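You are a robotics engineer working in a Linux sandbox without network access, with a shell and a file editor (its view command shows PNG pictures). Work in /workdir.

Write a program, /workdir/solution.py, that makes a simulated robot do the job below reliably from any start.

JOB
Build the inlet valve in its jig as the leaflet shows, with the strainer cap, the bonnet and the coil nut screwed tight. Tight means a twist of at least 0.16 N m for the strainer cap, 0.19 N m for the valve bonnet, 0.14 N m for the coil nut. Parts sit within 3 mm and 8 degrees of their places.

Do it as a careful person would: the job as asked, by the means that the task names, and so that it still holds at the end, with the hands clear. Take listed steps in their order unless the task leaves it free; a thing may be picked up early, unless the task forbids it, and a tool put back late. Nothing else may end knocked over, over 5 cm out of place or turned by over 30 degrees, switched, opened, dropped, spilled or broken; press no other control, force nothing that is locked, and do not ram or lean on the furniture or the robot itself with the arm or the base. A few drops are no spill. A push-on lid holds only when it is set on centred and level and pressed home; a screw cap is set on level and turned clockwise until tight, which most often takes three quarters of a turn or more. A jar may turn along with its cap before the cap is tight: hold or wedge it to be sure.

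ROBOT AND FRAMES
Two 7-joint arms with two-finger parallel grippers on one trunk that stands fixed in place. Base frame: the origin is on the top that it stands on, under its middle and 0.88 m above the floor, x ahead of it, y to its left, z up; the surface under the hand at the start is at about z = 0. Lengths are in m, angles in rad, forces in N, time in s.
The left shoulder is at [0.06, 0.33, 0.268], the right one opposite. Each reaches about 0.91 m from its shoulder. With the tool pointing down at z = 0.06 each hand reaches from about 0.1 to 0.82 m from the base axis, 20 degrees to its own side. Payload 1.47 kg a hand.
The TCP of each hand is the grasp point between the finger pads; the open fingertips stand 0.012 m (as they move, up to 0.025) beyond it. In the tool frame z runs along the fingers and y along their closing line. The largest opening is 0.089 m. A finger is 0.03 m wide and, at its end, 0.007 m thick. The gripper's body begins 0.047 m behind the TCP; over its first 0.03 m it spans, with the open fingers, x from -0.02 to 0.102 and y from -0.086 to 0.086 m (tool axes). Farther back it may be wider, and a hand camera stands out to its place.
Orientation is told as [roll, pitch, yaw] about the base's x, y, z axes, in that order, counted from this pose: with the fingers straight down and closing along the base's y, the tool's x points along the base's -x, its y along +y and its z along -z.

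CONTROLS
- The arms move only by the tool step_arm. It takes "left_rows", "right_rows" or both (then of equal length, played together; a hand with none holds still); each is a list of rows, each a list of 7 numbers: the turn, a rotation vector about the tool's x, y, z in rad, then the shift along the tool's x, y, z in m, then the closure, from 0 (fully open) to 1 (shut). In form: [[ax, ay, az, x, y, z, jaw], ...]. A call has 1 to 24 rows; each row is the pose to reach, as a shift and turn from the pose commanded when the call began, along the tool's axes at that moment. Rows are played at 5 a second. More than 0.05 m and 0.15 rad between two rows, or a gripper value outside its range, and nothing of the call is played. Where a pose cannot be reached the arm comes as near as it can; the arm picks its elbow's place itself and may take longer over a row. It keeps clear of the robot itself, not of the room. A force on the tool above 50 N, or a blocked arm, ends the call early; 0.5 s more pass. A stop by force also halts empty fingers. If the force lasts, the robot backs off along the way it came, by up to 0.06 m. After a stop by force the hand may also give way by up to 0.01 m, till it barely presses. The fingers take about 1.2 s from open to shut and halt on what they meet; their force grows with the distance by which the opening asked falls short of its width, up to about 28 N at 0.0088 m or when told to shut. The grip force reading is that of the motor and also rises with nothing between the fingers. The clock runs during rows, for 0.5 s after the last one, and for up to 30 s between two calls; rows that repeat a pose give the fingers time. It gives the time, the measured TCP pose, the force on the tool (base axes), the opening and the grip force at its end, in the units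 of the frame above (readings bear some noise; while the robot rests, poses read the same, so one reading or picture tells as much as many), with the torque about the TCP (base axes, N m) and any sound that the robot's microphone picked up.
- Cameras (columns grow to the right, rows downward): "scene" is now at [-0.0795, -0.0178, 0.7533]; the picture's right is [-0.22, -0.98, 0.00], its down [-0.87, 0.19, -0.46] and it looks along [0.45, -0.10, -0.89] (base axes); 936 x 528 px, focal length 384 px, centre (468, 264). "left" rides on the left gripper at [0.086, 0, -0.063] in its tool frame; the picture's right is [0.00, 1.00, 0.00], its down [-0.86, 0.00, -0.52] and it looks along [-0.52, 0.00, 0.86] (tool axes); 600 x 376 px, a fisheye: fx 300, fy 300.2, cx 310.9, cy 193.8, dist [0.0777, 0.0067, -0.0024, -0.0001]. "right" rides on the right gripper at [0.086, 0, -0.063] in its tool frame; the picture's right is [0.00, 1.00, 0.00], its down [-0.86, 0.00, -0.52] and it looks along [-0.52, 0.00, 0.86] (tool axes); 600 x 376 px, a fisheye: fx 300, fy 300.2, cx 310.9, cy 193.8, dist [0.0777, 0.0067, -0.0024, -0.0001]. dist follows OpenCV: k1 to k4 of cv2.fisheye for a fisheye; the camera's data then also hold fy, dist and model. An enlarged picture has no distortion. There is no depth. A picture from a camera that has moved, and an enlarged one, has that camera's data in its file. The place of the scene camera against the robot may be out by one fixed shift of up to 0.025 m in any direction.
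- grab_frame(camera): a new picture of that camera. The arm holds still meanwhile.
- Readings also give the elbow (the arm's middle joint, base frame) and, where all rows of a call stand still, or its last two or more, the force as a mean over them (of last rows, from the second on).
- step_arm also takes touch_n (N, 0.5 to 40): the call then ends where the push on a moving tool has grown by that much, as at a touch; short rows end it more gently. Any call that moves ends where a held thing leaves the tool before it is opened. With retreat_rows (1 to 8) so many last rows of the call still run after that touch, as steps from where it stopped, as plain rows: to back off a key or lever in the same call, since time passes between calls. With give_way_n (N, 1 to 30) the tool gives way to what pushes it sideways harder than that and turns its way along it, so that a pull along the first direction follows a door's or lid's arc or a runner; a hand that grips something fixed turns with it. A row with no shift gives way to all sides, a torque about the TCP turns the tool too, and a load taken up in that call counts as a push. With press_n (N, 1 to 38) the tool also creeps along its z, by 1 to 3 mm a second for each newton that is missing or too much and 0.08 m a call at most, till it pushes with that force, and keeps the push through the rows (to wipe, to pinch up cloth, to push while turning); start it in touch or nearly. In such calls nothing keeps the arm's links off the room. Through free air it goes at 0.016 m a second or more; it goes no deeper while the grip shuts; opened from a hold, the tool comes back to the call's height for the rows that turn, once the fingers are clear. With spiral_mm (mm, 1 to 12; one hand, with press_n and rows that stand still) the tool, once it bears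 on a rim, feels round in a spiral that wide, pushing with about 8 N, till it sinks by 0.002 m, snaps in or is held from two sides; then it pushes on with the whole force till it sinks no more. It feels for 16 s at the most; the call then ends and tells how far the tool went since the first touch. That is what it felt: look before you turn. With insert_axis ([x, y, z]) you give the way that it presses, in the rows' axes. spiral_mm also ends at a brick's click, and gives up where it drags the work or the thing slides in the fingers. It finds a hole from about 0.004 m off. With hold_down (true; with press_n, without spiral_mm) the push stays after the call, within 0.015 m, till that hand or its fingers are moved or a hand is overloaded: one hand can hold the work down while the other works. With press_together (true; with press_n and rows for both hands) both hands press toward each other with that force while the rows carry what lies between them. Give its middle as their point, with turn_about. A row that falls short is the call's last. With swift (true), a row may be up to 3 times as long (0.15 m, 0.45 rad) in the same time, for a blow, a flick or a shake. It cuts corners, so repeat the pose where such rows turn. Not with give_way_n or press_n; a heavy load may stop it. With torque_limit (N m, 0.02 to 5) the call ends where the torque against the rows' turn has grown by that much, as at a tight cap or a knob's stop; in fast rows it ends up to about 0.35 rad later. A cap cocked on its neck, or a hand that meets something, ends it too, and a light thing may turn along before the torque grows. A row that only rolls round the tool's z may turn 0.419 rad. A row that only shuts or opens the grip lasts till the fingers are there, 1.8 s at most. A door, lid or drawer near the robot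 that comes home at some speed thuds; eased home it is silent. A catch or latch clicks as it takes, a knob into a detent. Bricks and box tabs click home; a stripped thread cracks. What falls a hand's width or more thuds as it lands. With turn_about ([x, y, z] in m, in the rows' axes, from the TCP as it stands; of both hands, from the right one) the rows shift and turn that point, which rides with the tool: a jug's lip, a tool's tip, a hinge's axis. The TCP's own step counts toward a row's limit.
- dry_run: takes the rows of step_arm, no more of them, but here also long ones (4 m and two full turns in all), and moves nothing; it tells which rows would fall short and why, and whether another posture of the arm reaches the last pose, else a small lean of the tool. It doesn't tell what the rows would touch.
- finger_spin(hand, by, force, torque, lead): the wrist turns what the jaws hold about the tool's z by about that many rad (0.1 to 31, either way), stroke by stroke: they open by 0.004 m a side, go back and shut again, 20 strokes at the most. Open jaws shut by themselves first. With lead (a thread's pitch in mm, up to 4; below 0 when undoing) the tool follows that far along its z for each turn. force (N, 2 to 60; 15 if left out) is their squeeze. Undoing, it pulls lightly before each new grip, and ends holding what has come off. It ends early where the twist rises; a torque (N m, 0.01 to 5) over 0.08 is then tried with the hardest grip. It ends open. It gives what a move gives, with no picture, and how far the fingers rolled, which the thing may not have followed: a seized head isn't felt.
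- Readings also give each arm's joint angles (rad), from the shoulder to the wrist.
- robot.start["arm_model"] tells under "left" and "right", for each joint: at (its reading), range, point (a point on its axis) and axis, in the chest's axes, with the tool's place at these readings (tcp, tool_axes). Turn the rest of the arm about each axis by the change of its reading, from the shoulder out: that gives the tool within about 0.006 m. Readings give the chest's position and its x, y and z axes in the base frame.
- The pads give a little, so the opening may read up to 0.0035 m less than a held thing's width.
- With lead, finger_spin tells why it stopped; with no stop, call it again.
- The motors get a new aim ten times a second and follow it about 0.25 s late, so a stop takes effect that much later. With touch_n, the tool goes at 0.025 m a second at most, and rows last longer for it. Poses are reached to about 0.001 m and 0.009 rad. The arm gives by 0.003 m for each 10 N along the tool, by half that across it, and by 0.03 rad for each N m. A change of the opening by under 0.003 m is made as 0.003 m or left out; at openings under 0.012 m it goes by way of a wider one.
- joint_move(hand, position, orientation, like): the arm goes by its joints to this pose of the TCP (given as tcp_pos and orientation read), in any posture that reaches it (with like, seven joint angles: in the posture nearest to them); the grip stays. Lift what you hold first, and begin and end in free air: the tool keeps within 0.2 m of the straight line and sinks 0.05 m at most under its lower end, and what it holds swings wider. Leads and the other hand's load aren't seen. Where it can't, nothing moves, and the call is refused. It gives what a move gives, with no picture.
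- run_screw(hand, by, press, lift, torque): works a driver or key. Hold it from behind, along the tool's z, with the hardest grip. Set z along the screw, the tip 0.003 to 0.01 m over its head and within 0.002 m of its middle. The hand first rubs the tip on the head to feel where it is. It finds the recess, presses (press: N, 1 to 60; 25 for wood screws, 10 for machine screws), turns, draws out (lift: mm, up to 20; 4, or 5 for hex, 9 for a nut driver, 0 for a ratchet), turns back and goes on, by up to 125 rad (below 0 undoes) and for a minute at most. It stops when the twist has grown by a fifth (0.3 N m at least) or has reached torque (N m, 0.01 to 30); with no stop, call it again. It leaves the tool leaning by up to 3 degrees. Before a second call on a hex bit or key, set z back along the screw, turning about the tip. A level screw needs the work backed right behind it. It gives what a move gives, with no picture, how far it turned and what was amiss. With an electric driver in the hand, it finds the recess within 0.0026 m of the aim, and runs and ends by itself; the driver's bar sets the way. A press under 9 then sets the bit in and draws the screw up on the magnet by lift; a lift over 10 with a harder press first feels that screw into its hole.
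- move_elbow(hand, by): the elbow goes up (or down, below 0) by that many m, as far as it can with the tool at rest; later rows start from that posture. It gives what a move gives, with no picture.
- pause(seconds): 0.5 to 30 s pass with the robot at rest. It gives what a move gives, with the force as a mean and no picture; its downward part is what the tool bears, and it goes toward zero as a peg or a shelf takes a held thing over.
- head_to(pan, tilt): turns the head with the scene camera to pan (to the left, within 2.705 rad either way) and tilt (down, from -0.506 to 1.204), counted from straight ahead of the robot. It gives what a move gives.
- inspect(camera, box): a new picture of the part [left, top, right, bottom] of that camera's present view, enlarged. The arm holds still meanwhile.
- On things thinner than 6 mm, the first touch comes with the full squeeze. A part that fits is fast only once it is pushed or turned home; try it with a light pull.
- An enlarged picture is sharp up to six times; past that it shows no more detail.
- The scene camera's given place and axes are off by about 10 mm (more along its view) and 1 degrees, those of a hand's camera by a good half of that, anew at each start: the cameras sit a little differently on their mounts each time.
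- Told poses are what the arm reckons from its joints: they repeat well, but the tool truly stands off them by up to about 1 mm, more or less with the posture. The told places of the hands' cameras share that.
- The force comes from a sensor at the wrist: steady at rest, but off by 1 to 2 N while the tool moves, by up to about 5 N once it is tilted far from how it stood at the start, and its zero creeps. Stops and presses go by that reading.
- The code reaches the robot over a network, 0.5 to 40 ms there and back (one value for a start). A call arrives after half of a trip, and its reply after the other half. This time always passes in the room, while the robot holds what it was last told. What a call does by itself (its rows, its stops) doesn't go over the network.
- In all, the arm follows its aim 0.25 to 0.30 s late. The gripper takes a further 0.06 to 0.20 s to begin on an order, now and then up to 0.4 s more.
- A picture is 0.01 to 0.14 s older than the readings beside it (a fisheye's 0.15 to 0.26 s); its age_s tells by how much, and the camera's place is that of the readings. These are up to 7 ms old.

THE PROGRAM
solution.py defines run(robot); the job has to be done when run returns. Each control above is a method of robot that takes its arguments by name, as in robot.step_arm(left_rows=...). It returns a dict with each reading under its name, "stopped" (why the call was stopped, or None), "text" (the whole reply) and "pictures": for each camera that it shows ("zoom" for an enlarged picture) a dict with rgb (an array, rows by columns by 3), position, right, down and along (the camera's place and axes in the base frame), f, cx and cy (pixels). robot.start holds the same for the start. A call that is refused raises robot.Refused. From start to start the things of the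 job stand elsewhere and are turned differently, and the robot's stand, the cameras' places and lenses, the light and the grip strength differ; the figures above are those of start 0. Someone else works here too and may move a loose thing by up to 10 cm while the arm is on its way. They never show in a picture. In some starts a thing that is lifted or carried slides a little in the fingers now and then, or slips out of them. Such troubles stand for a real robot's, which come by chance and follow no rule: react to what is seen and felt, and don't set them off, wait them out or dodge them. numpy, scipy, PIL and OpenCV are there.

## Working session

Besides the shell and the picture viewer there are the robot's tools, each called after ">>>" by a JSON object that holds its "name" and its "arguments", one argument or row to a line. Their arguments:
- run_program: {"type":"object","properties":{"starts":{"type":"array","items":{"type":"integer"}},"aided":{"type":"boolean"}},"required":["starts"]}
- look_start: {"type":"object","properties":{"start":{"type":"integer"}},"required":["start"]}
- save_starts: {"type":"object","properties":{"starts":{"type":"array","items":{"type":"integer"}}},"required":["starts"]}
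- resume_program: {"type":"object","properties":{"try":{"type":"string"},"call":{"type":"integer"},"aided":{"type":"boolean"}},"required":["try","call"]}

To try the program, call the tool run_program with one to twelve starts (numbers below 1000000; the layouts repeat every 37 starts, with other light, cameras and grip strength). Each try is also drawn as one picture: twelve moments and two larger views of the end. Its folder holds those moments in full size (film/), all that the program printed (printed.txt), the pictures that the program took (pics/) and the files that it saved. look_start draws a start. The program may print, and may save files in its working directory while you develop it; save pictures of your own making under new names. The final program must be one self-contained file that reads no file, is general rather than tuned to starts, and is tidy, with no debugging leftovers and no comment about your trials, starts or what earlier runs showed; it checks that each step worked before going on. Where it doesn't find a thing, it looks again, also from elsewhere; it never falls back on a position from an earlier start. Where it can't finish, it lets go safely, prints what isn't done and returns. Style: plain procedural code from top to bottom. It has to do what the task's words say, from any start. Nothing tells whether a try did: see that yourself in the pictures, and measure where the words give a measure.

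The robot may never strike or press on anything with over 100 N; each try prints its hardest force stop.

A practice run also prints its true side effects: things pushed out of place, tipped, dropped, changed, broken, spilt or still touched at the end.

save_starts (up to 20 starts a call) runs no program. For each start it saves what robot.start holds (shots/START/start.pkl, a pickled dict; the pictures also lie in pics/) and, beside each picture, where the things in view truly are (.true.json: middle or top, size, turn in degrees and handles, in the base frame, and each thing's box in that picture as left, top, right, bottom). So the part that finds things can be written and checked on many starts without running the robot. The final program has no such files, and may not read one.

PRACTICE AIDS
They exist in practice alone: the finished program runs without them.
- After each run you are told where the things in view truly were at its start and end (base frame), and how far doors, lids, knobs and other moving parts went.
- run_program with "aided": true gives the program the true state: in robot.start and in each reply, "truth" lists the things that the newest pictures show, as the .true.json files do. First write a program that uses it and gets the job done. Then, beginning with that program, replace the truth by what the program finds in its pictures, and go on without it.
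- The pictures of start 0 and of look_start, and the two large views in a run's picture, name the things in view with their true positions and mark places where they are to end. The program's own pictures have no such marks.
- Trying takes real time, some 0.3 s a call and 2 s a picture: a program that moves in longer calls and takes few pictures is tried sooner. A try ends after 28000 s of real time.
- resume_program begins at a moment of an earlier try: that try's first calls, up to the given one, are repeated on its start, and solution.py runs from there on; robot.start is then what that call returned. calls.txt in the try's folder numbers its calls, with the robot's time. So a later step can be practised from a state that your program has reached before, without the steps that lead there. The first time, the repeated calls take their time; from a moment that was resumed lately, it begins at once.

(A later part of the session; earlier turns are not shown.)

```bash
cd /workdir && cat src/52_fit.py src/55_bench.py src/60_search.py
```

```text
# ---------------------------------------------------------------- fitting outlines

COLOUR_WEIGHT = 0.4  # against edges
FIXED = 1e-6  # the leeway of what is known


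def match_maps(part, poses, view, reach):
    """How well each pose matches a view when its picture is shifted by so many pixels at most."""
    points, ways, seen = outline(part, poses, view)
    pixels, normals, squarely = traced(view, points, ways)
    edges = doubled(normals) * shares(seen * squarely)[..., None]
    skin, facing = surface(part, poses, view)
    layers = np.r_[np.repeat([0, 1], points.shape[1]), 2 + part.skin[:, 5].astype(int)]
    pixels = np.concatenate([pixels, pixels, project(view, skin)], 1)
    weights = np.float32(np.c_[edges[..., 0], edges[..., 1], COLOUR_WEIGHT * shares(facing)] * in_frame(view, pixels))
    padded = np.pad(view.maps, ((0, 0), (reach, reach), (reach, reach)))
    windows = np.lib.stride_tricks.sliding_window_view(padded, (2 * reach + 1, 2 * reach + 1), (1, 2))
    return np.array([np.tensordot(weight[used], windows[layers[used], spots[used, 1], spots[used, 0]], 1)
                     for spots, weight, used in zip(pixels.round().astype(int), weights, weights != 0)])


def slide(part, poses, views, reach):
    """Each pose slid over the bench, by so many pixels at most, to where it matches the views best."""
    steps = np.arange(-reach, reach + 1) * views[0].pixel
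    shifts = np.stack(np.meshgrid(steps, steps, 0), -1).reshape(-1, 3)
    shifts = shifts[length(shifts[:, :2]) <= steps[-1]]
    middle, matches = poses[:, :3, 3].mean(0), 0
    for view in views:
        moves = (project(view, middle + shifts) - project(view, middle)).round().astype(int)
        most = np.abs(moves).max()
        matches = matches + match_maps(part, poses, view, most)[:, moves[:, 1] + most, moves[:, 0] + most]
    return frame(shifts[matches.argmax(1)]) @ poses, matches.max(1) / len(views)


def shares(weights):
    return weights / (weights.sum(-1, keepdims=True) + 1e-9)


def refine(part, poses, views, leeway, gates=(2.5, 2, 1.5, 1.5), anchors=None):
    """Poses drawn to the edges in the views; leeway is how freely they shift and turn from their anchors."""
    anchors = poses if anchors is None else anchors
    for gate in gates:
        places, axes = poses[:, :3, 3], poses[:, :3, :3]
        back = np.c_[anchors[:, :3, 3] - places, turn_vector(anchors[:, :3, :3] @ np.swapaxes(axes, 1, 2))]
        normal, pull = np.diag(1 / leeway ** 2), back / leeway ** 2
        for view in views:
            points, ways, seen = outline(part, poses, view)
            pixels, normals, squarely = traced(view, points, ways)
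            offsets, clarity = nearest_edges(view, pixels, normals, gate)
            planes = np.concatenate([view.focal * normals, ((view.centre - pixels) * normals).sum(-1)[..., None]], -1)
            planes = planes @ view.pose[:3, :3].T / ((points - view.pose[:3, 3]) @ view.pose[:3, 2:3])
            slopes = np.concatenate([planes, np.cross(points - places[:, None], planes)], -1)
            weighted = np.swapaxes(slopes * (clarity * seen * squarely * in_frame(view, pixels))[..., None], 1, 2)
            normal, pull = normal + weighted @ slopes, pull + (weighted @ offsets[..., None])[..., 0]
        step = np.linalg.solve(normal, pull[..., None])[..., 0]
        poses = frame(places + step[:, :3], turn(step[:, 3:]) @ axes)
    return poses


def likeness(part, poses, view):
    """For each pose, the share of its edges and the share of its colours that the view bears out."""
    points, ways, seen = outline(part, poses, view)
    pixels, normals, squarely = traced(view, points, ways)
    clarity = nearest_edges(view, pixels, normals, 1.5)[1]
    skin, facing = surface(part, poses, view)
    spots = project(view, skin)
    columns, rows = np.moveaxis(spots.round().astype(int).clip(0, len(view.tensor) - 1), -1, 0)
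    colours = view.maps[2 + part.skin[:, 5].astype(int), rows, columns]
    return ((clarity * shares(seen * squarely) * in_frame(view, pixels)).sum(-1),
            (colours * shares(facing) * in_frame(view, spots)).sum(-1))


def leeway(shift, swing):
    return np.r_[np.broadcast_to(shift, 3), np.broadcast_to(swing, 3)]


# ---------------------------------------------------------------- finding the bench and the cameras' mounts

VALVE = frame([-0.035, 0.006, 0.0295])  # midway between the middles of the ports, from the board's middle
CALIBRATION_VIEWS = [(31, 180, 0.3), (31, 90, 0.17), (0, 0, 0.2), (31, 0, 0.18), (48, -45, 0.26), (31, -90, 0.17)]
PORTS = {"large port": frame([0, -0.034, 0]), "small port": frame([0, 0.034, 0])}


def fit_sheet(thing, shot, place, slack):
    """The pose on the bench of the board or the leaflet, looked for around a place, and how well it fits."""
    poses = np.concatenate([frame(place + lift * UP) @ spin(np.arange(-30, 31, 2) * DEG) for lift in (-slack, 0, slack)])
    poses, matches = slide(thing, poses, [study(shot, 4 * MM)], 48)
    poses = poses[np.argsort(-matches)[:6]]
    for pixel in (4 * MM, 2 * MM):
        view = study(shot, pixel)
        poses = refine(thing, poses, [view], leeway([0.02, 0.02, 0.7 * slack], [FIXED, FIXED, 0.1]))
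    edges, colours = likeness(thing, poses, view)
    best = (edges + colours).argmax()
    return raised(poses[best], -poses[best, 2, 3]), edges[best]


def find_sheet(name, thing, place, distance, side):
    """Looks for the board or the leaflet, if need be from several places; gives its pose and the picture."""
    for aside in (0, -0.1, 0.1, -0.2, 0.2):
        target = place + [0, aside, 0]
        shot = look_at("left", target, 0.75 * distance, distance, side)
        if shot:
            pose, fit = fit_sheet(thing, shot, target, 15 * MM)
            if fit > 0.6:
                return pose, shot
    raise Trouble(f"the {name} isn't in sight")


def fit_mount(hand, shots):
    """Works out where a hand's camera sits, and where the valve is, from pictures of the empty ports."""
    def ports(guess):
        return cell.board @ VALVE @ frame(guess[6:9]) @ spin(guess[9]) @ np.array(list(PORTS.values()))

    def necks(poses):
        return carry(poses, PARTS["large port"].half * UP[None])[:, 0]

    def misses(guess):
        for shot, view in zip(shots, views):
            view.pose = shot.tool @ CAMERA @ nudge(guess[:6])
        errors = [project(view, necks(ports(guess))) - pixels for view, pixels in zip(views, sightings)]
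        return np.r_[np.ravel(errors) * pixel, 0.2 * guess[8]] / MM

    guess = np.zeros(10)
    for pixel, reaches, depths in ((1.2 * MM, (32, 8), np.arange(-24, 25, 8)), (0.6 * MM, (7, 7), [-3, 0, 3]),
                                   (0.3 * MM, (3, 3), [0]), (0.3 * MM, (2, 2), [0])):
        cell.mount[hand] = CAMERA @ nudge(guess[:6])
        views, sightings = [study(shot, pixel) for shot in shots], []
        for view in views:
            found, drift = [], np.zeros(3)
            for name, pose, reach in zip(PORTS, ports(guess), reaches):
                poses = frame(drift + np.outer(depths, view.pose[:3, 2]) * MM) @ pose
                poses, matches = slide(PARTS[name], poses, [view], reach)
                found.append(refine(PARTS[name], poses[[matches.argmax()]], [view], leeway(5 * pixel, 0.5 * DEG))[0])
                drift = found[-1][:3, 3] - pose[:3, 3]
            sightings.append(project(view, necks(np.array(found))))
        guess = least_squares(misses, guess, x_scale=MM, loss="soft_l1", f_scale=0.5 * pixel / MM).x
    cell.mount[hand] = CAMERA @ nudge(guess[:6])
    cell.poses.update(zip(PORTS, ports(guess)))
    return misses(guess).std() * MM


def calibrate(hand):
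    """Measures a hand's camera against the valve, from all round."""
    take_turn(hand)
    target = carry(cell.board @ VALVE, PARTS["large port"].half * UP[None])[0]
    for swing in (0, 45, -30):
        shots = [look_at(hand, target, 0.075, distance, polar(np.sin(lean * DEG), (heading + swing) * DEG, np.cos(lean * DEG)))
                 for lean, heading, distance in CALIBRATION_VIEWS]
        shots = [shot for shot in shots if shot]
        if len(shots) > 4:
            cell.wood[hand] = np.median([tones(shot.rgb[::8, ::8]) for shot in shots], (0, 1, 2))
            if fit_mount(hand, shots) < 0.6 * MM:
                return
        cell.mount[hand] = CAMERA
    raise Trouble(f"the {hand} camera doesn't make out the valve's ports")


def find_bench():
    """Finds the board, the leaflet and the valve, and where the hand cameras sit."""
    cell.board, overview = find_sheet("kit board", BOARD, np.array([0.3, -0.1, BOARD_TOP]), 0.55, UP)
    park("left")
    ease_away("right")
    take_turn("left")
    cell.leaflet, behind = find_sheet("leaflet", LEAFLET, cell.board[:3, 3] + [0.21, 0, 0], 0.48, UP - [0.4, 0, 0])
    calibrate("left")
    cell.board = fit_sheet(BOARD, overview, cell.board[:3, 3] + BOARD_TOP * UP, 1 * MM)[0]
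    cell.leaflet = fit_sheet(LEAFLET, behind, cell.leaflet[:3, 3], 1 * MM)[0]
    calibrate("right")


# ---------------------------------------------------------------- finding the parts

TILES = [(-0.095, -0.175, 0), (0.095, -0.175, 0), (0.095, 0, 0), (0.095, 0.175, 0), (-0.095, 0.175, 0), (-0.095, 0, 0)]
BOARD_LABEL = (-0.136, -0.123, -0.06, 0.06, 0, 0.012)
PLAINEST_FIRST = ("coil nut", "valve diaphragm", "valve bonnet", "solenoid coil", "strainer cap", "mesh strainer",
                  "valve plunger", "plunger spring")


def ring_of_axes(tilts, step):
    """Directions at the given tilts, about a step apart."""
    return np.array([polar(np.sin(lean), yaw, np.cos(lean)) for lean in tilts
                     for yaw in np.linspace(0, 2 * np.pi, int(2 * np.pi * np.sin(lean) / step) + 1, endpoint=False)])


def ground(places):
    """The height of the board or the bench at places."""
    local = carry(inverse(cell.board), np.reshape(places, (-1, 3))).reshape(np.shape(places))
    return BOARD_TOP * (np.abs(local[..., :2]) < BOARD_HALF).all(-1)


def depth_below(part, poses):
    """How far the lowest point of a part is below its middle."""
    lean = tilt(poses)[..., None]
    return (part.corners[:, 0] * np.sin(lean) - part.corners[:, 1] * np.cos(lean)).max(-1)


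def scored(part, poses, views):
    """How well the views bear out each pose."""
    return np.mean([likeness(part, poses, view) for view in views], 0).T @ [1, COLOUR_WEIGHT]


def turned_to_marks(part, pose, views):
    """The pose turned about its axis, and if need be over, to where the part's marks are seen."""
    marks = SimpleNamespace(**{**vars(part), "edges": part.edges[-part.marks:], "flanks": part.flanks[:0]})
    poses = pose @ frame(axes=turn([[0, 0, 0], [np.pi, 0, 0]]))[:, None] @ spin(np.arange(0, 360, 3) * DEG)
    poses = poses.reshape(-1, 4, 4)
    return poses[(scored(marks, poses, views) + 0.05 * poses[:, 2, 2]).argmax()]


def unlikely(part, poses, leaning):
    """A penalty for poses that reach into the board or the bench, or that lean on nothing."""
    room = gaps(carry_balls(poses, part_balls(part)), [span_block(cell.board, span) for span in FIXTURES[:2]])
    misfit = np.abs(room).sum(-1) if leaning else np.abs(room.min(-1))
    return 0.05 * leaning + 0.05 * (misfit / MM - 1.5).clip(0, 6)


def fit_loose(part, shots, place, reach):
    """Poses in which a part may rest or lean near a place, fitted to pictures, and their scores; the best first."""
    coarse, middling, fine = ([study(shot, pixel) for shot in shots]
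                              for pixel in (part.pixel, part.size / 30, part.size / 50))
    floors = np.unique(ground(place + polar(part.size + reach / 2, COMPASS, 0)))
    kinds = [(ring_of_axes([lean], 10 * DEG), floor, False) for lean in np.r_[0, part.rests] for floor in floors]
    if len(floors) > 1:
        kinds.append((ring_of_axes(np.arange(15, 170, 15) * DEG, 15 * DEG), 0, True))
    found, scores = [], []
    for axes, floor, leaning in kinds:
        freedom = leeway(2 * MM, 5 * DEG) if leaning else leeway([5 * MM, 5 * MM, FIXED], [FIXED, FIXED, 5 * DEG])
        poses = along(place * [1, 1, 0], axes)
        poses = frame(np.outer(floor + depth_below(part, poses), UP)) @ poses
        poses, matches = slide(part, poses, coarse, int(reach / coarse[0].pixel))
        poses = poses[np.argsort(-matches)[:8]]
        poses = np.r_[refine(part, poses, coarse, freedom), slide(part, poses, middling, 6)[0]]
        if part.marks:
            poses = turned_to_marks(part, poses[scored(part, poses, middling).argmax()], middling)[None]
        for views in (middling, fine):
            poses = refine(part, poses, views, freedom)
        found += list(poses)
        scores += list(scored(part, poses, fine) - unlikely(part, poses, leaning))
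    ranks = np.argsort(scores)[::-1]
    return np.array(found)[ranks], np.array(scores)[ranks]


def clutter(name):
    """What stands on the board and the bench besides a part."""
    solids = room_solids()[2:] + [rod(-UP, UP, 0.06)] + column_solids("left") + column_solids("right")
    return solids + [solid for other, pose in cell.poses.items() if other != name for solid in part_solids(other, pose)]


def likely_places(part, shot, solids):
    """Places in a picture that have a part's colours and edges of all directions, and how much so."""
    view = study(shot, max(part.radius / 12, 0.6 * MM))
    eye, side = view.pose[:3, 3], len(view.tensor)

    def places(pixels, height):
        ways = rays(view, pixels)
        return eye + ways * (height - eye[2]) / ways[..., 2:]

    grid = places(np.stack(np.meshgrid(*[(np.arange(80) + 0.5) * side / 80] * 2), -1), BOARD_TOP)[..., None, :]
    lines = grid + unit(eye - grid) * np.r_[0, np.geomspace(0.008, 0.25, 10)][:, None]
    lines = np.concatenate([lines, 0 * lines[..., :1]], -1)
    weight = np.where(gaps(lines, [span_block(cell.board, BOARD_LABEL)])[..., 0] > 2 * MM, 1, 0.4)
    weight = cv2.resize(np.float32(weight * (gaps(lines, solids).min(-1) > 3 * MM)), (side, side))
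    for finger in carry(shot.tool, finger_balls(WIDEST)[:, :3] * [1.2, 1, 1]).reshape(2, -1, 3):
        hull = cv2.convexHull(np.int32(project(view, finger)))
        cv2.polylines(cv2.fillConvexPoly(weight, hull, 0), [hull], True, 0, side // 30)
    colour = view.maps[2 + np.unique(part.skin[:, 5]).astype(int)].max(0) * view.foreign
    layers = np.dstack([*view.maps[:2], np.hypot(*view.maps[:2]), colour]) * weight[..., None]
    blur = cv2.GaussianBlur(layers, (0, 0), 0.7 * part.radius / view.pixel, borderType=cv2.BORDER_CONSTANT)
    interest = (blur[..., 2] - 0.7 * np.hypot(blur[..., 0], blur[..., 1])) * blur[..., 3]
    pixels = np.argwhere((interest == cv2.dilate(interest, np.ones((25, 25)))) & (interest > 0.02))
    return zip(interest[tuple(pixels.T)], places(pixels[:, ::-1], BOARD_TOP + 0.5 * part.size))


def spot(name, tiles):
    """Places of what looks like a part in pictures of the bench: clear cases as they come, then doubtful ones."""
    part, solids, suspects, doubtful = PARTS[name], clutter(name), [], []
    for _, place in sorted((row for tile in tiles for row in likely_places(part, tile, solids)), key=lambda row: -row[0]):
        if len(suspects) < 9 and all(length(place - other) > 1.2 * part.size for other in suspects):
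            suspects.append(place)
            tile = min(tiles, key=lambda tile: length(tile.target - place))
            poses, scores = fit_loose(part, [tile], place, 0.8 * part.size + 5 * MM)
            if scores[0] > 0.75:
                yield poses[0, :3, 3]
            elif scores[0] > 0.45:
                doubtful.append((scores[0], poses[0, :3, 3]))
    yield from [place for _, place in sorted(doubtful, key=lambda row: -row[0])[:4]]


def survey(sweep):
    """Pictures that cover the board and the bench around it; each sweep is from another side."""
    side = UP + polar(0.4 * (sweep > 0), 2.1 * sweep, 0)
    places = carry(cell.board, np.array(TILES) * (1 + 0.1 * sweep))
    tiles = [look_at(cell.hand, place, 0.135, 0.36, side) for place in places]
    return [tile for tile in tiles if tile]


def look_round(place, radius, count):
    """Close pictures of a place from different sides, one at a time."""
    eyes = []
    for _ in range(count):
        for hand in (cell.hand, other_hand(cell.hand))[:1 if eyes else 2]:
            take_turn(hand)
            aside = (tool(hand) @ cell.mount[hand])[:3, 3] - place
            shot = look_at(hand, place, radius, 0.17, polar(0.5, np.arctan2(aside[1], aside[0]), 0.86), eyes)
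            if shot:
                eyes.append((shot.tool @ cell.mount[hand])[:3, 3])
                yield shot
                break


def measure(name, place):
    """Measures how a part lies near a place; tells whether it is there."""
    part, shots, scores = PARTS[name], [], [0]
    cell.poses.pop(name, None)
    for shot in look_round(place, 1.5 * part.size + 0.015, 3):
        shots.append(shot)
        poses, scores = fit_loose(part, shots, place, 0.6 * part.size + 0.01)
        if scores[0] < 0.55:
            break
    if scores[0] > 0.68:
        cell.poses[name] = poses[0]
    return name in cell.poses


def find(name, tiles=None):
    """Finds a loose part: where it was last seen, or else anywhere on the bench."""
    if name in cell.poses and measure(name, cell.poses[name][:3, 3]):
        return
    for sweep in range(4):
        if any(measure(name, place) for place in spot(name, tiles or survey(sweep))):
            return
        tiles = None
    raise Trouble(f"the {name} isn't in sight")
```

```bash
cd /workdir && cat src/70_handling.py
```

```text
# ---------------------------------------------------------------- taking parts and setting them down

HOVER = 0.075  # height over a grasp from which a hand comes down
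STRAIGHT_UP = 15 * MM  # the part of that way which is vertical
SLACK = 10 * MM  # by how much the fingers stand wider than a part before and after they hold it
SPOTS = [(x, y, BOARD_TOP) for x in np.arange(-0.105, 0.11, 0.035) for y in np.arange(-0.12, 0.19, 0.04)
         if x > 0.02 or y > 0.11 or (x < -0.1 and y > 0.03)]  # where either hand reaches straight down


def above(poses, height):
    """Tool poses on the way up from the given ones: straight up at first, then somewhat towards the wrist."""
    way = UP - poses[..., :3, 2]
    return frame(way * [1, 1, 0] / way[..., 2:] * max(height - STRAIGHT_UP, 0) + height * UP) @ poses


def finger_room(poses, width, solids):
    """The least room for the fingers on their way down to each pose, and as they shut there."""
    wide = finger_balls(width + SLACK)
    room = gaps(carry_balls(poses, finger_balls(width)), solids)
    for height in (0, 6 * MM, 14 * MM, 25 * MM, 40 * MM):
        room = np.minimum(room, gaps(carry_balls(above(poses, height), wide), solids))
    return room.min(-1)


def around(name, pose, width):
    """The stretches of a part that stand out beyond fingers which hold it at a width."""
    radii = np.r_[PARTS[name].grips[:, 0], 1]
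    return [solid for solid, radius in zip(part_solids(name, pose), radii) if 2 * radius > width + 1 * MM]


def nearby(solids, places, reach):
    """Those of the solids that are within reach of any of the places."""
    balls = np.c_[np.reshape(places, (-1, 3)), np.zeros(np.size(places) // 3)]
    return solids[gaps(balls, solids) < reach]


def arm_room(hand, poses, width, solids):
    """The least room for the hand and the arm at each pose and on the way down to it; -1 where out of reach."""
    room = gaps(carry_balls(poses, hand_balls(width + SLACK)), solids).min(-1)
    kept = np.flatnonzero(room > 0)
    if len(kept):
        angles, reached = postures(hand, above(poses[kept], HOVER))
        room[kept] = np.minimum(room[kept], arm_gaps(hand, angles, solids, padded_hand(width + SLACK)).min(-1) - 5 * MM)
        for height in (HOVER / 2, 0):
            angles, there = solve(hand, above(poses[kept], height), angles)
            room[kept] = np.minimum(room[kept], arm_gaps(hand, angles, solids, hand_balls(width + SLACK)).min(-1))
            reached &= there & (np.abs(angles[:, 6]) < 2.9)
        room[kept[~reached]] = -1
    return room


def shortfall(room, least, ample):
    """A cost that grows from nothing at ample room to 1 at the least, below which it is endless."""
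    return np.where(room > least, ((ample - room) / (ample - least)).clip(0) ** 2, np.inf)


def holds(name, radius, low, high):
    """Tool poses at which level jaws shut across a stretch of a part, and the length that the pads get of it."""
    pose = cell.poses[name]
    yaws = COMPASS if tilt(pose) < 3 * DEG else np.arctan2(pose[1, 2], pose[0, 2]) + np.array([0, np.pi])
    pitches = np.arange(-45, 71, 15 if len(yaws) > 2 else 5) * DEG
    tools = pointing_down(carry(pose, (low + high) / 2 * UP[None])[0], *np.meshgrid(yaws, pitches)).reshape(-1, 1, 4, 4)
    tip, span = fingertip(2 * radius), (high - low) / 2
    steps = np.meshgrid(np.arange(-0.016 - span, 0.016 + span, 3 * MM), 0, np.arange(-span, 0.02 + span, 2.5 * MM) - tip)
    tools = (tools @ frame(np.stack(steps, -1).reshape(-1, 3))).reshape(-1, 4, 4)
    x, _, z = np.moveaxis(carry(inverse(tools) @ pose, np.outer(np.arange(low + MM / 2, high, MM), UP)), -1, 0)
    overlap = ((np.abs(x) < 13.5 * MM) & (z < tip - 1 * MM) & (z > tip - 0.03)).sum(-1) * MM
    return tools[overlap > 3.5 * MM], overlap[overlap > 3.5 * MM]


def grasps(name, solids):
    """Ways to take a part as it lies, with room for the fingers: tool poses, widths and costs."""
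    pose, found = cell.poses[name], []
    for radius, low, high in PARTS[name].grips[PARTS[name].grips[:, 0] > 5 * MM]:
        tools, overlap = holds(name, radius, low, high)
        kept = carry(tools, finger_balls(2 * radius)[[0, 8], :3])[..., 2].min(-1) > 1.5 * MM
        near = list(nearby(solids, pose[:3, 3], 0.09)) + around(name, pose, 2 * radius)
        costs = shortfall(finger_room(tools[kept], 2 * radius, near), 1.3 * MM, 3.5 * MM)
        costs = costs + shortfall(overlap[kept], 3 * MM, 14 * MM) + 10 * length((inverse(tools[kept]) @ pose)[:, :3, 3])
        found.append((tools[kept], np.full(len(costs), 2 * radius), costs + 0.3 * tilt(tools[kept] @ frame(axes=TOOL_DOWN))))
    tools, widths, costs = (np.concatenate(column) for column in zip(*found))
    return tools[costs < np.inf], widths[costs < np.inf], costs[costs < np.inf]


def settings(name, held, widths, leans):
    """For each way of holding a part, the best tool pose that sets it down at one of the tilts, and its cost.

    The poses are those over the origin of a level floor. A part with a broad foot may be let go a little askew.
    """
    part, upright = PARTS[name], np.arctan2(held[:, 0, 2], -held[:, 2, 2])
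    askew = 0.4 * np.arctan2(part.grips[part.grips[:, 1].argmin(), 0], part.half)
    options = [(lean * side, 0) for lean in leans for side in (-1, 1)]
    options += [(share * askew, share ** 2) for share in (-1, -0.5, 0.5, 1) if 0 in leans and askew > 10 * DEG]
    pitches = (upright + np.array(options)[:, :1] + np.pi) % (2 * np.pi) - np.pi
    tools = pointing_down((0, 0, 0), 0, pitches)
    tools = frame(depth_below(part, tools @ held)[..., None] * UP - (tools @ held)[..., :3, 3]) @ tools
    costs = 0.3 * np.abs(pitches) + np.array(options)[:, 1:]
    for width in np.unique(widths):
        for balls, least, ample in ((finger_balls(width), 1.5, 4), (hand_balls(width + SLACK), 2, 15)):
            room = (carry(tools[:, widths == width], balls[:, :3])[..., 2] - balls[:, 3]).min(-1)
            costs[:, widths == width] += shortfall(room, least * MM, ample * MM)
    return tools[costs.argmin(0), np.arange(len(held))], costs.min(0)


def places_for(hand, name, setting, held, width):
    """Tool poses that set a part down on free spots of the board, and their costs."""
    solids = obstacles(hand, [name])
    tools = (frame(carry(cell.board, np.array(SPOTS)))[:, None] @ spin(COMPASS) @ setting).reshape(-1, 4, 4)
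    near = nearby(solids[2:], tools[::len(COMPASS), :3, 3], 0.1)
    costs = shortfall(gaps(carry_balls(tools @ held, part_balls(PARTS[name])[::3]), near).min(-1), 12 * MM, 35 * MM)
    tools, costs = tools[costs < np.inf], costs[costs < np.inf]
    costs = costs + shortfall(finger_room(tools, width, near), 4 * MM, 12 * MM)
    costs = costs + shortfall(arm_room(hand, tools, width, solids[2:]), 5 * MM, 30 * MM)
    return tools[costs < np.inf], costs[costs < np.inf]


def moves(name, leans):
    """Ways to take a part and set it down on the board at one of the tilts; the best first."""
    pose = cell.poses[name]
    tools, widths, costs = grasps(name, obstacles(cell.hand, [name]))
    if not len(tools):
        return []
    held = inverse(tools) @ pose
    setting, setting_costs = settings(name, held, widths, leans)
    costs, found = costs + setting_costs, []
    ranks = costs.argsort()
    ranks = ranks[np.unique(np.c_[tools[ranks, :3, 2], tools[ranks, :3, 0], widths[ranks]].round(2) + 0.0, axis=0, return_index=True)[1]]
    for hand in HANDS:
        totals, solids = costs[ranks] + 0.1 * (hand != cell.hand), obstacles(hand, [name])
        for width in np.unique(widths[ranks]):
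            alike = widths[ranks] == width
            totals[alike] += shortfall(arm_room(hand, tools[ranks[alike]], width, solids), 2 * MM, 15 * MM)
        for total, best in sorted(zip(totals[totals < np.inf], ranks[totals < np.inf]))[:3]:
            places, place_costs = places_for(hand, name, setting[best], held[best], widths[best])
            found += [SimpleNamespace(hand=hand, grasp=tools[best], width=widths[best], rest=rest,
                                      cost=total + cost + length(rest[:3, 3] - pose[:3, 3]))
                      for rest, cost in zip(places @ held[best], place_costs)]
    return sorted(found, key=lambda move: move.cost)


def sight(name, shot, reach=8 * MM):
    """Corrects where a part stands by one picture; tells whether the picture bears it out."""
    part, poses = PARTS[name], cell.poses[name][None]
    shot.screens = [(PARTS[other], cell.poses[other]) for other in cell.fitted if other != name]
    poses = np.r_[poses, slide(part, poses, [study(shot, part.pixel)], int(reach / part.pixel))[0]]
    for pixel in (part.size / 30, part.size / 60):
        views = [study(shot, pixel)]
        poses = np.concatenate([slide(part, pose[None], views, 4)[0] for pose in poses])
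    poses = refine(part, poses, views, leeway([3 * MM, 3 * MM, FIXED], [FIXED, FIXED, 2 * DEG]))
    scores = scored(part, poses, views)
    if scores.max() > 0.6:
        cell.poses[name] = poses[scores.argmax()]
    return scores.max() > 0.6


def glance(hand, name):
    """Looks at a part from where the hand is; tells whether it is about where it was."""
    order("pause", seconds=0.5)
    return sight(name, photograph(hand, cell.poses[name][:3, 3], 1.5 * PARTS[name].size + 0.015))


def fit_held(shot, held):
    """The poses between the fingers that suit a picture best, if the part has stayed and if it has moved; and scores.

    The pads let a part slide and swing only along them; one picture tells little about the distance from the camera.
    """
    part, place, axes = PARTS[held.name], held.pose[:3, 3], held.pose[:3, :3]
    stayed = frame(place + np.outer(np.arange(-3, 4) * MM, unit(place - cell.mount[held.hand][:3, 3])), axes)
    swings, slides = (grid.reshape(-1, 1) for grid in np.meshgrid(np.arange(-32, 33, 4) * DEG, np.arange(-14, 15) * MM))
    moved = frame(place + slides * UP, turn(swings * [0, 1, 0]) @ axes)
    middling, fine = [study(shot, part.size / 30)], [study(shot, part.size / 60)]
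    moved = moved[np.argsort(-scored(part, moved, middling))[:8]]
    for views in (middling, fine):
        stayed = refine(part, stayed, views, leeway([0.1 * MM, FIXED, 0.1 * MM], [FIXED, 0.2 * DEG, FIXED]), (1.5,))
        moved = refine(part, moved, views, leeway([1 * MM, FIXED, 2 * MM], [FIXED, 5 * DEG, FIXED]))
    scores = [scored(part, poses, fine) for poses in (stayed, moved)]
    return stayed[scores[0].argmax()], moved[scores[1].argmax()], scores[0].max(), scores[1].max()


def has_slid():
    """Looks at the part in the hand; tells whether it has moved there, and then takes note of how it sits."""
    held = cell.held
    if not holding():
        raise Trouble(f"the {held.name} has slipped out of the fingers")
    shot = photograph(held.hand, (tool(held.hand) @ held.pose)[:3, 3], PARTS[held.name].size + 0.015)
    shot.tool = np.diag([1, min((opening(held.hand) + 0.5 * MM) / held.width, 1), 1, 1])  # a soft part is squashed
    stayed, moved, stayed_score, moved_score = fit_held(shot, held)
    if moved_score < stayed_score + 0.12:
        return False
    place, pads = held.pose[:3, 3], frame((fingertip(held.width) - 5 * MM) * UP)
    swung = pads @ frame(axes=moved[:3, :3] @ held.pose[:3, :3].T) @ inverse(pads) @ held.pose
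    across = np.cross(place - cell.mount[held.hand][:3, 3], [0, 1, 0])
    held.pose = raised(swung, (place + (moved - stayed - swung)[:3, 3]) @ across / across[2])
    return True


def holding():
    return cell.held is not None and opening(cell.held.hand) > 0.5 * cell.held.width


def rise(hand):
    """Takes a hand up from where it holds or held a part; gives the reason if it was stopped."""
    heights = (4 * MM, 9 * MM, STRAIGHT_UP, 0.025, 0.04, 0.055, HOVER, HOVER)
    return play(hand, np.array([above(cell.aim[hand], height) for height in heights]))


def pick(name, move):
    """Takes a part from above and lifts it."""
    hand, width, held = move.hand, move.width, inverse(move.grasp) @ cell.poses[name]
    take_turn(hand)
    set_fingers(hand, width + SLACK)
    if go_to_best(hand, above(move.grasp, HOVER)[None], 0) is None:
        raise Trouble(f"the {hand} arm finds no clear way to the {name}")
    if not glance(hand, name):
        raise Trouble(f"the {name} isn't where it was")
    grasp = cell.poses[name] @ inverse(held)
    if glide(hand, above(grasp, STRAIGHT_UP), 5 * MM, touch_n=5) or glide(hand, grasp, 3 * MM, touch_n=5):
        raise Trouble(f"the fingers met something on their way to the {name}")
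    held = inverse(tool(hand)) @ cell.poses[name]
    held[1, 3] = 0
    set_fingers(hand, 0)
    if not 0.6 * width < opening(hand) < width + 2 * MM:
        raise Trouble(f"the fingers didn't shut on the {name}")
    cell.held = SimpleNamespace(hand=hand, name=name, pose=held, width=width)
    del cell.poses[name]
    if rise(hand):
        raise Trouble(f"the {name} didn't come up with the hand")


def lower(hand, goal, beyond=4 * MM):
    """Lowers what a hand holds to a pose and on until it touches; gives how far above the pose it stopped."""
    if not glide(hand, raised(goal, 6 * MM), 2 * MM, touch_n=4):
        glide(hand, raised(goal, -beyond), 1 * MM, touch_n=3)
    return tool(hand)[2, 3] - goal[2, 3]


def release():
    """Opens the fingers and lifts the hand clear."""
    held, cell.held = cell.held, None
    cell.poses[held.name] = tool(held.hand) @ held.pose
    set_fingers(held.hand, held.width + SLACK)
    rise(held.hand)


def set_down(leans, near):
    """Sets the part in the hand down on the board at one of the tilts, as nearly in a given pose as there is room."""
    held, taken = cell.held, []
    for _ in range(6):
        setting, cost = settings(held.name, held.pose[None], np.array([held.width]), leans)
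        if cost[0] == np.inf:
            setting = settings(held.name, held.pose[None], np.array([held.width]), np.arange(0, 181, 10) * DEG)[0]
        places, costs = places_for(held.hand, held.name, setting[0], held.pose, held.width)
        rests = places @ held.pose
        costs = costs + length((rests - near)[:, :3].swapaxes(1, 2)) @ [0.3, 0, 5, 10]
        costs = costs + sum(100 * (length(rests[:, :3, 3] - spot) < 0.06) for spot in taken)
        best = go_to_best(held.hand, above(places, HOVER), costs) if len(places) else None
        if best is None:
            break
        order("pause", seconds=0.5)
        if has_slid():
            continue
        if glide(held.hand, above(places[best], STRAIGHT_UP), 5 * MM, touch_n=5) or lower(held.hand, places[best]) > 8 * MM:
            taken.append(rests[best, :3, 3])
            rise(held.hand)
            continue
        release()
        return
    raise Trouble(f"there is no room to set the {held.name} down")
```

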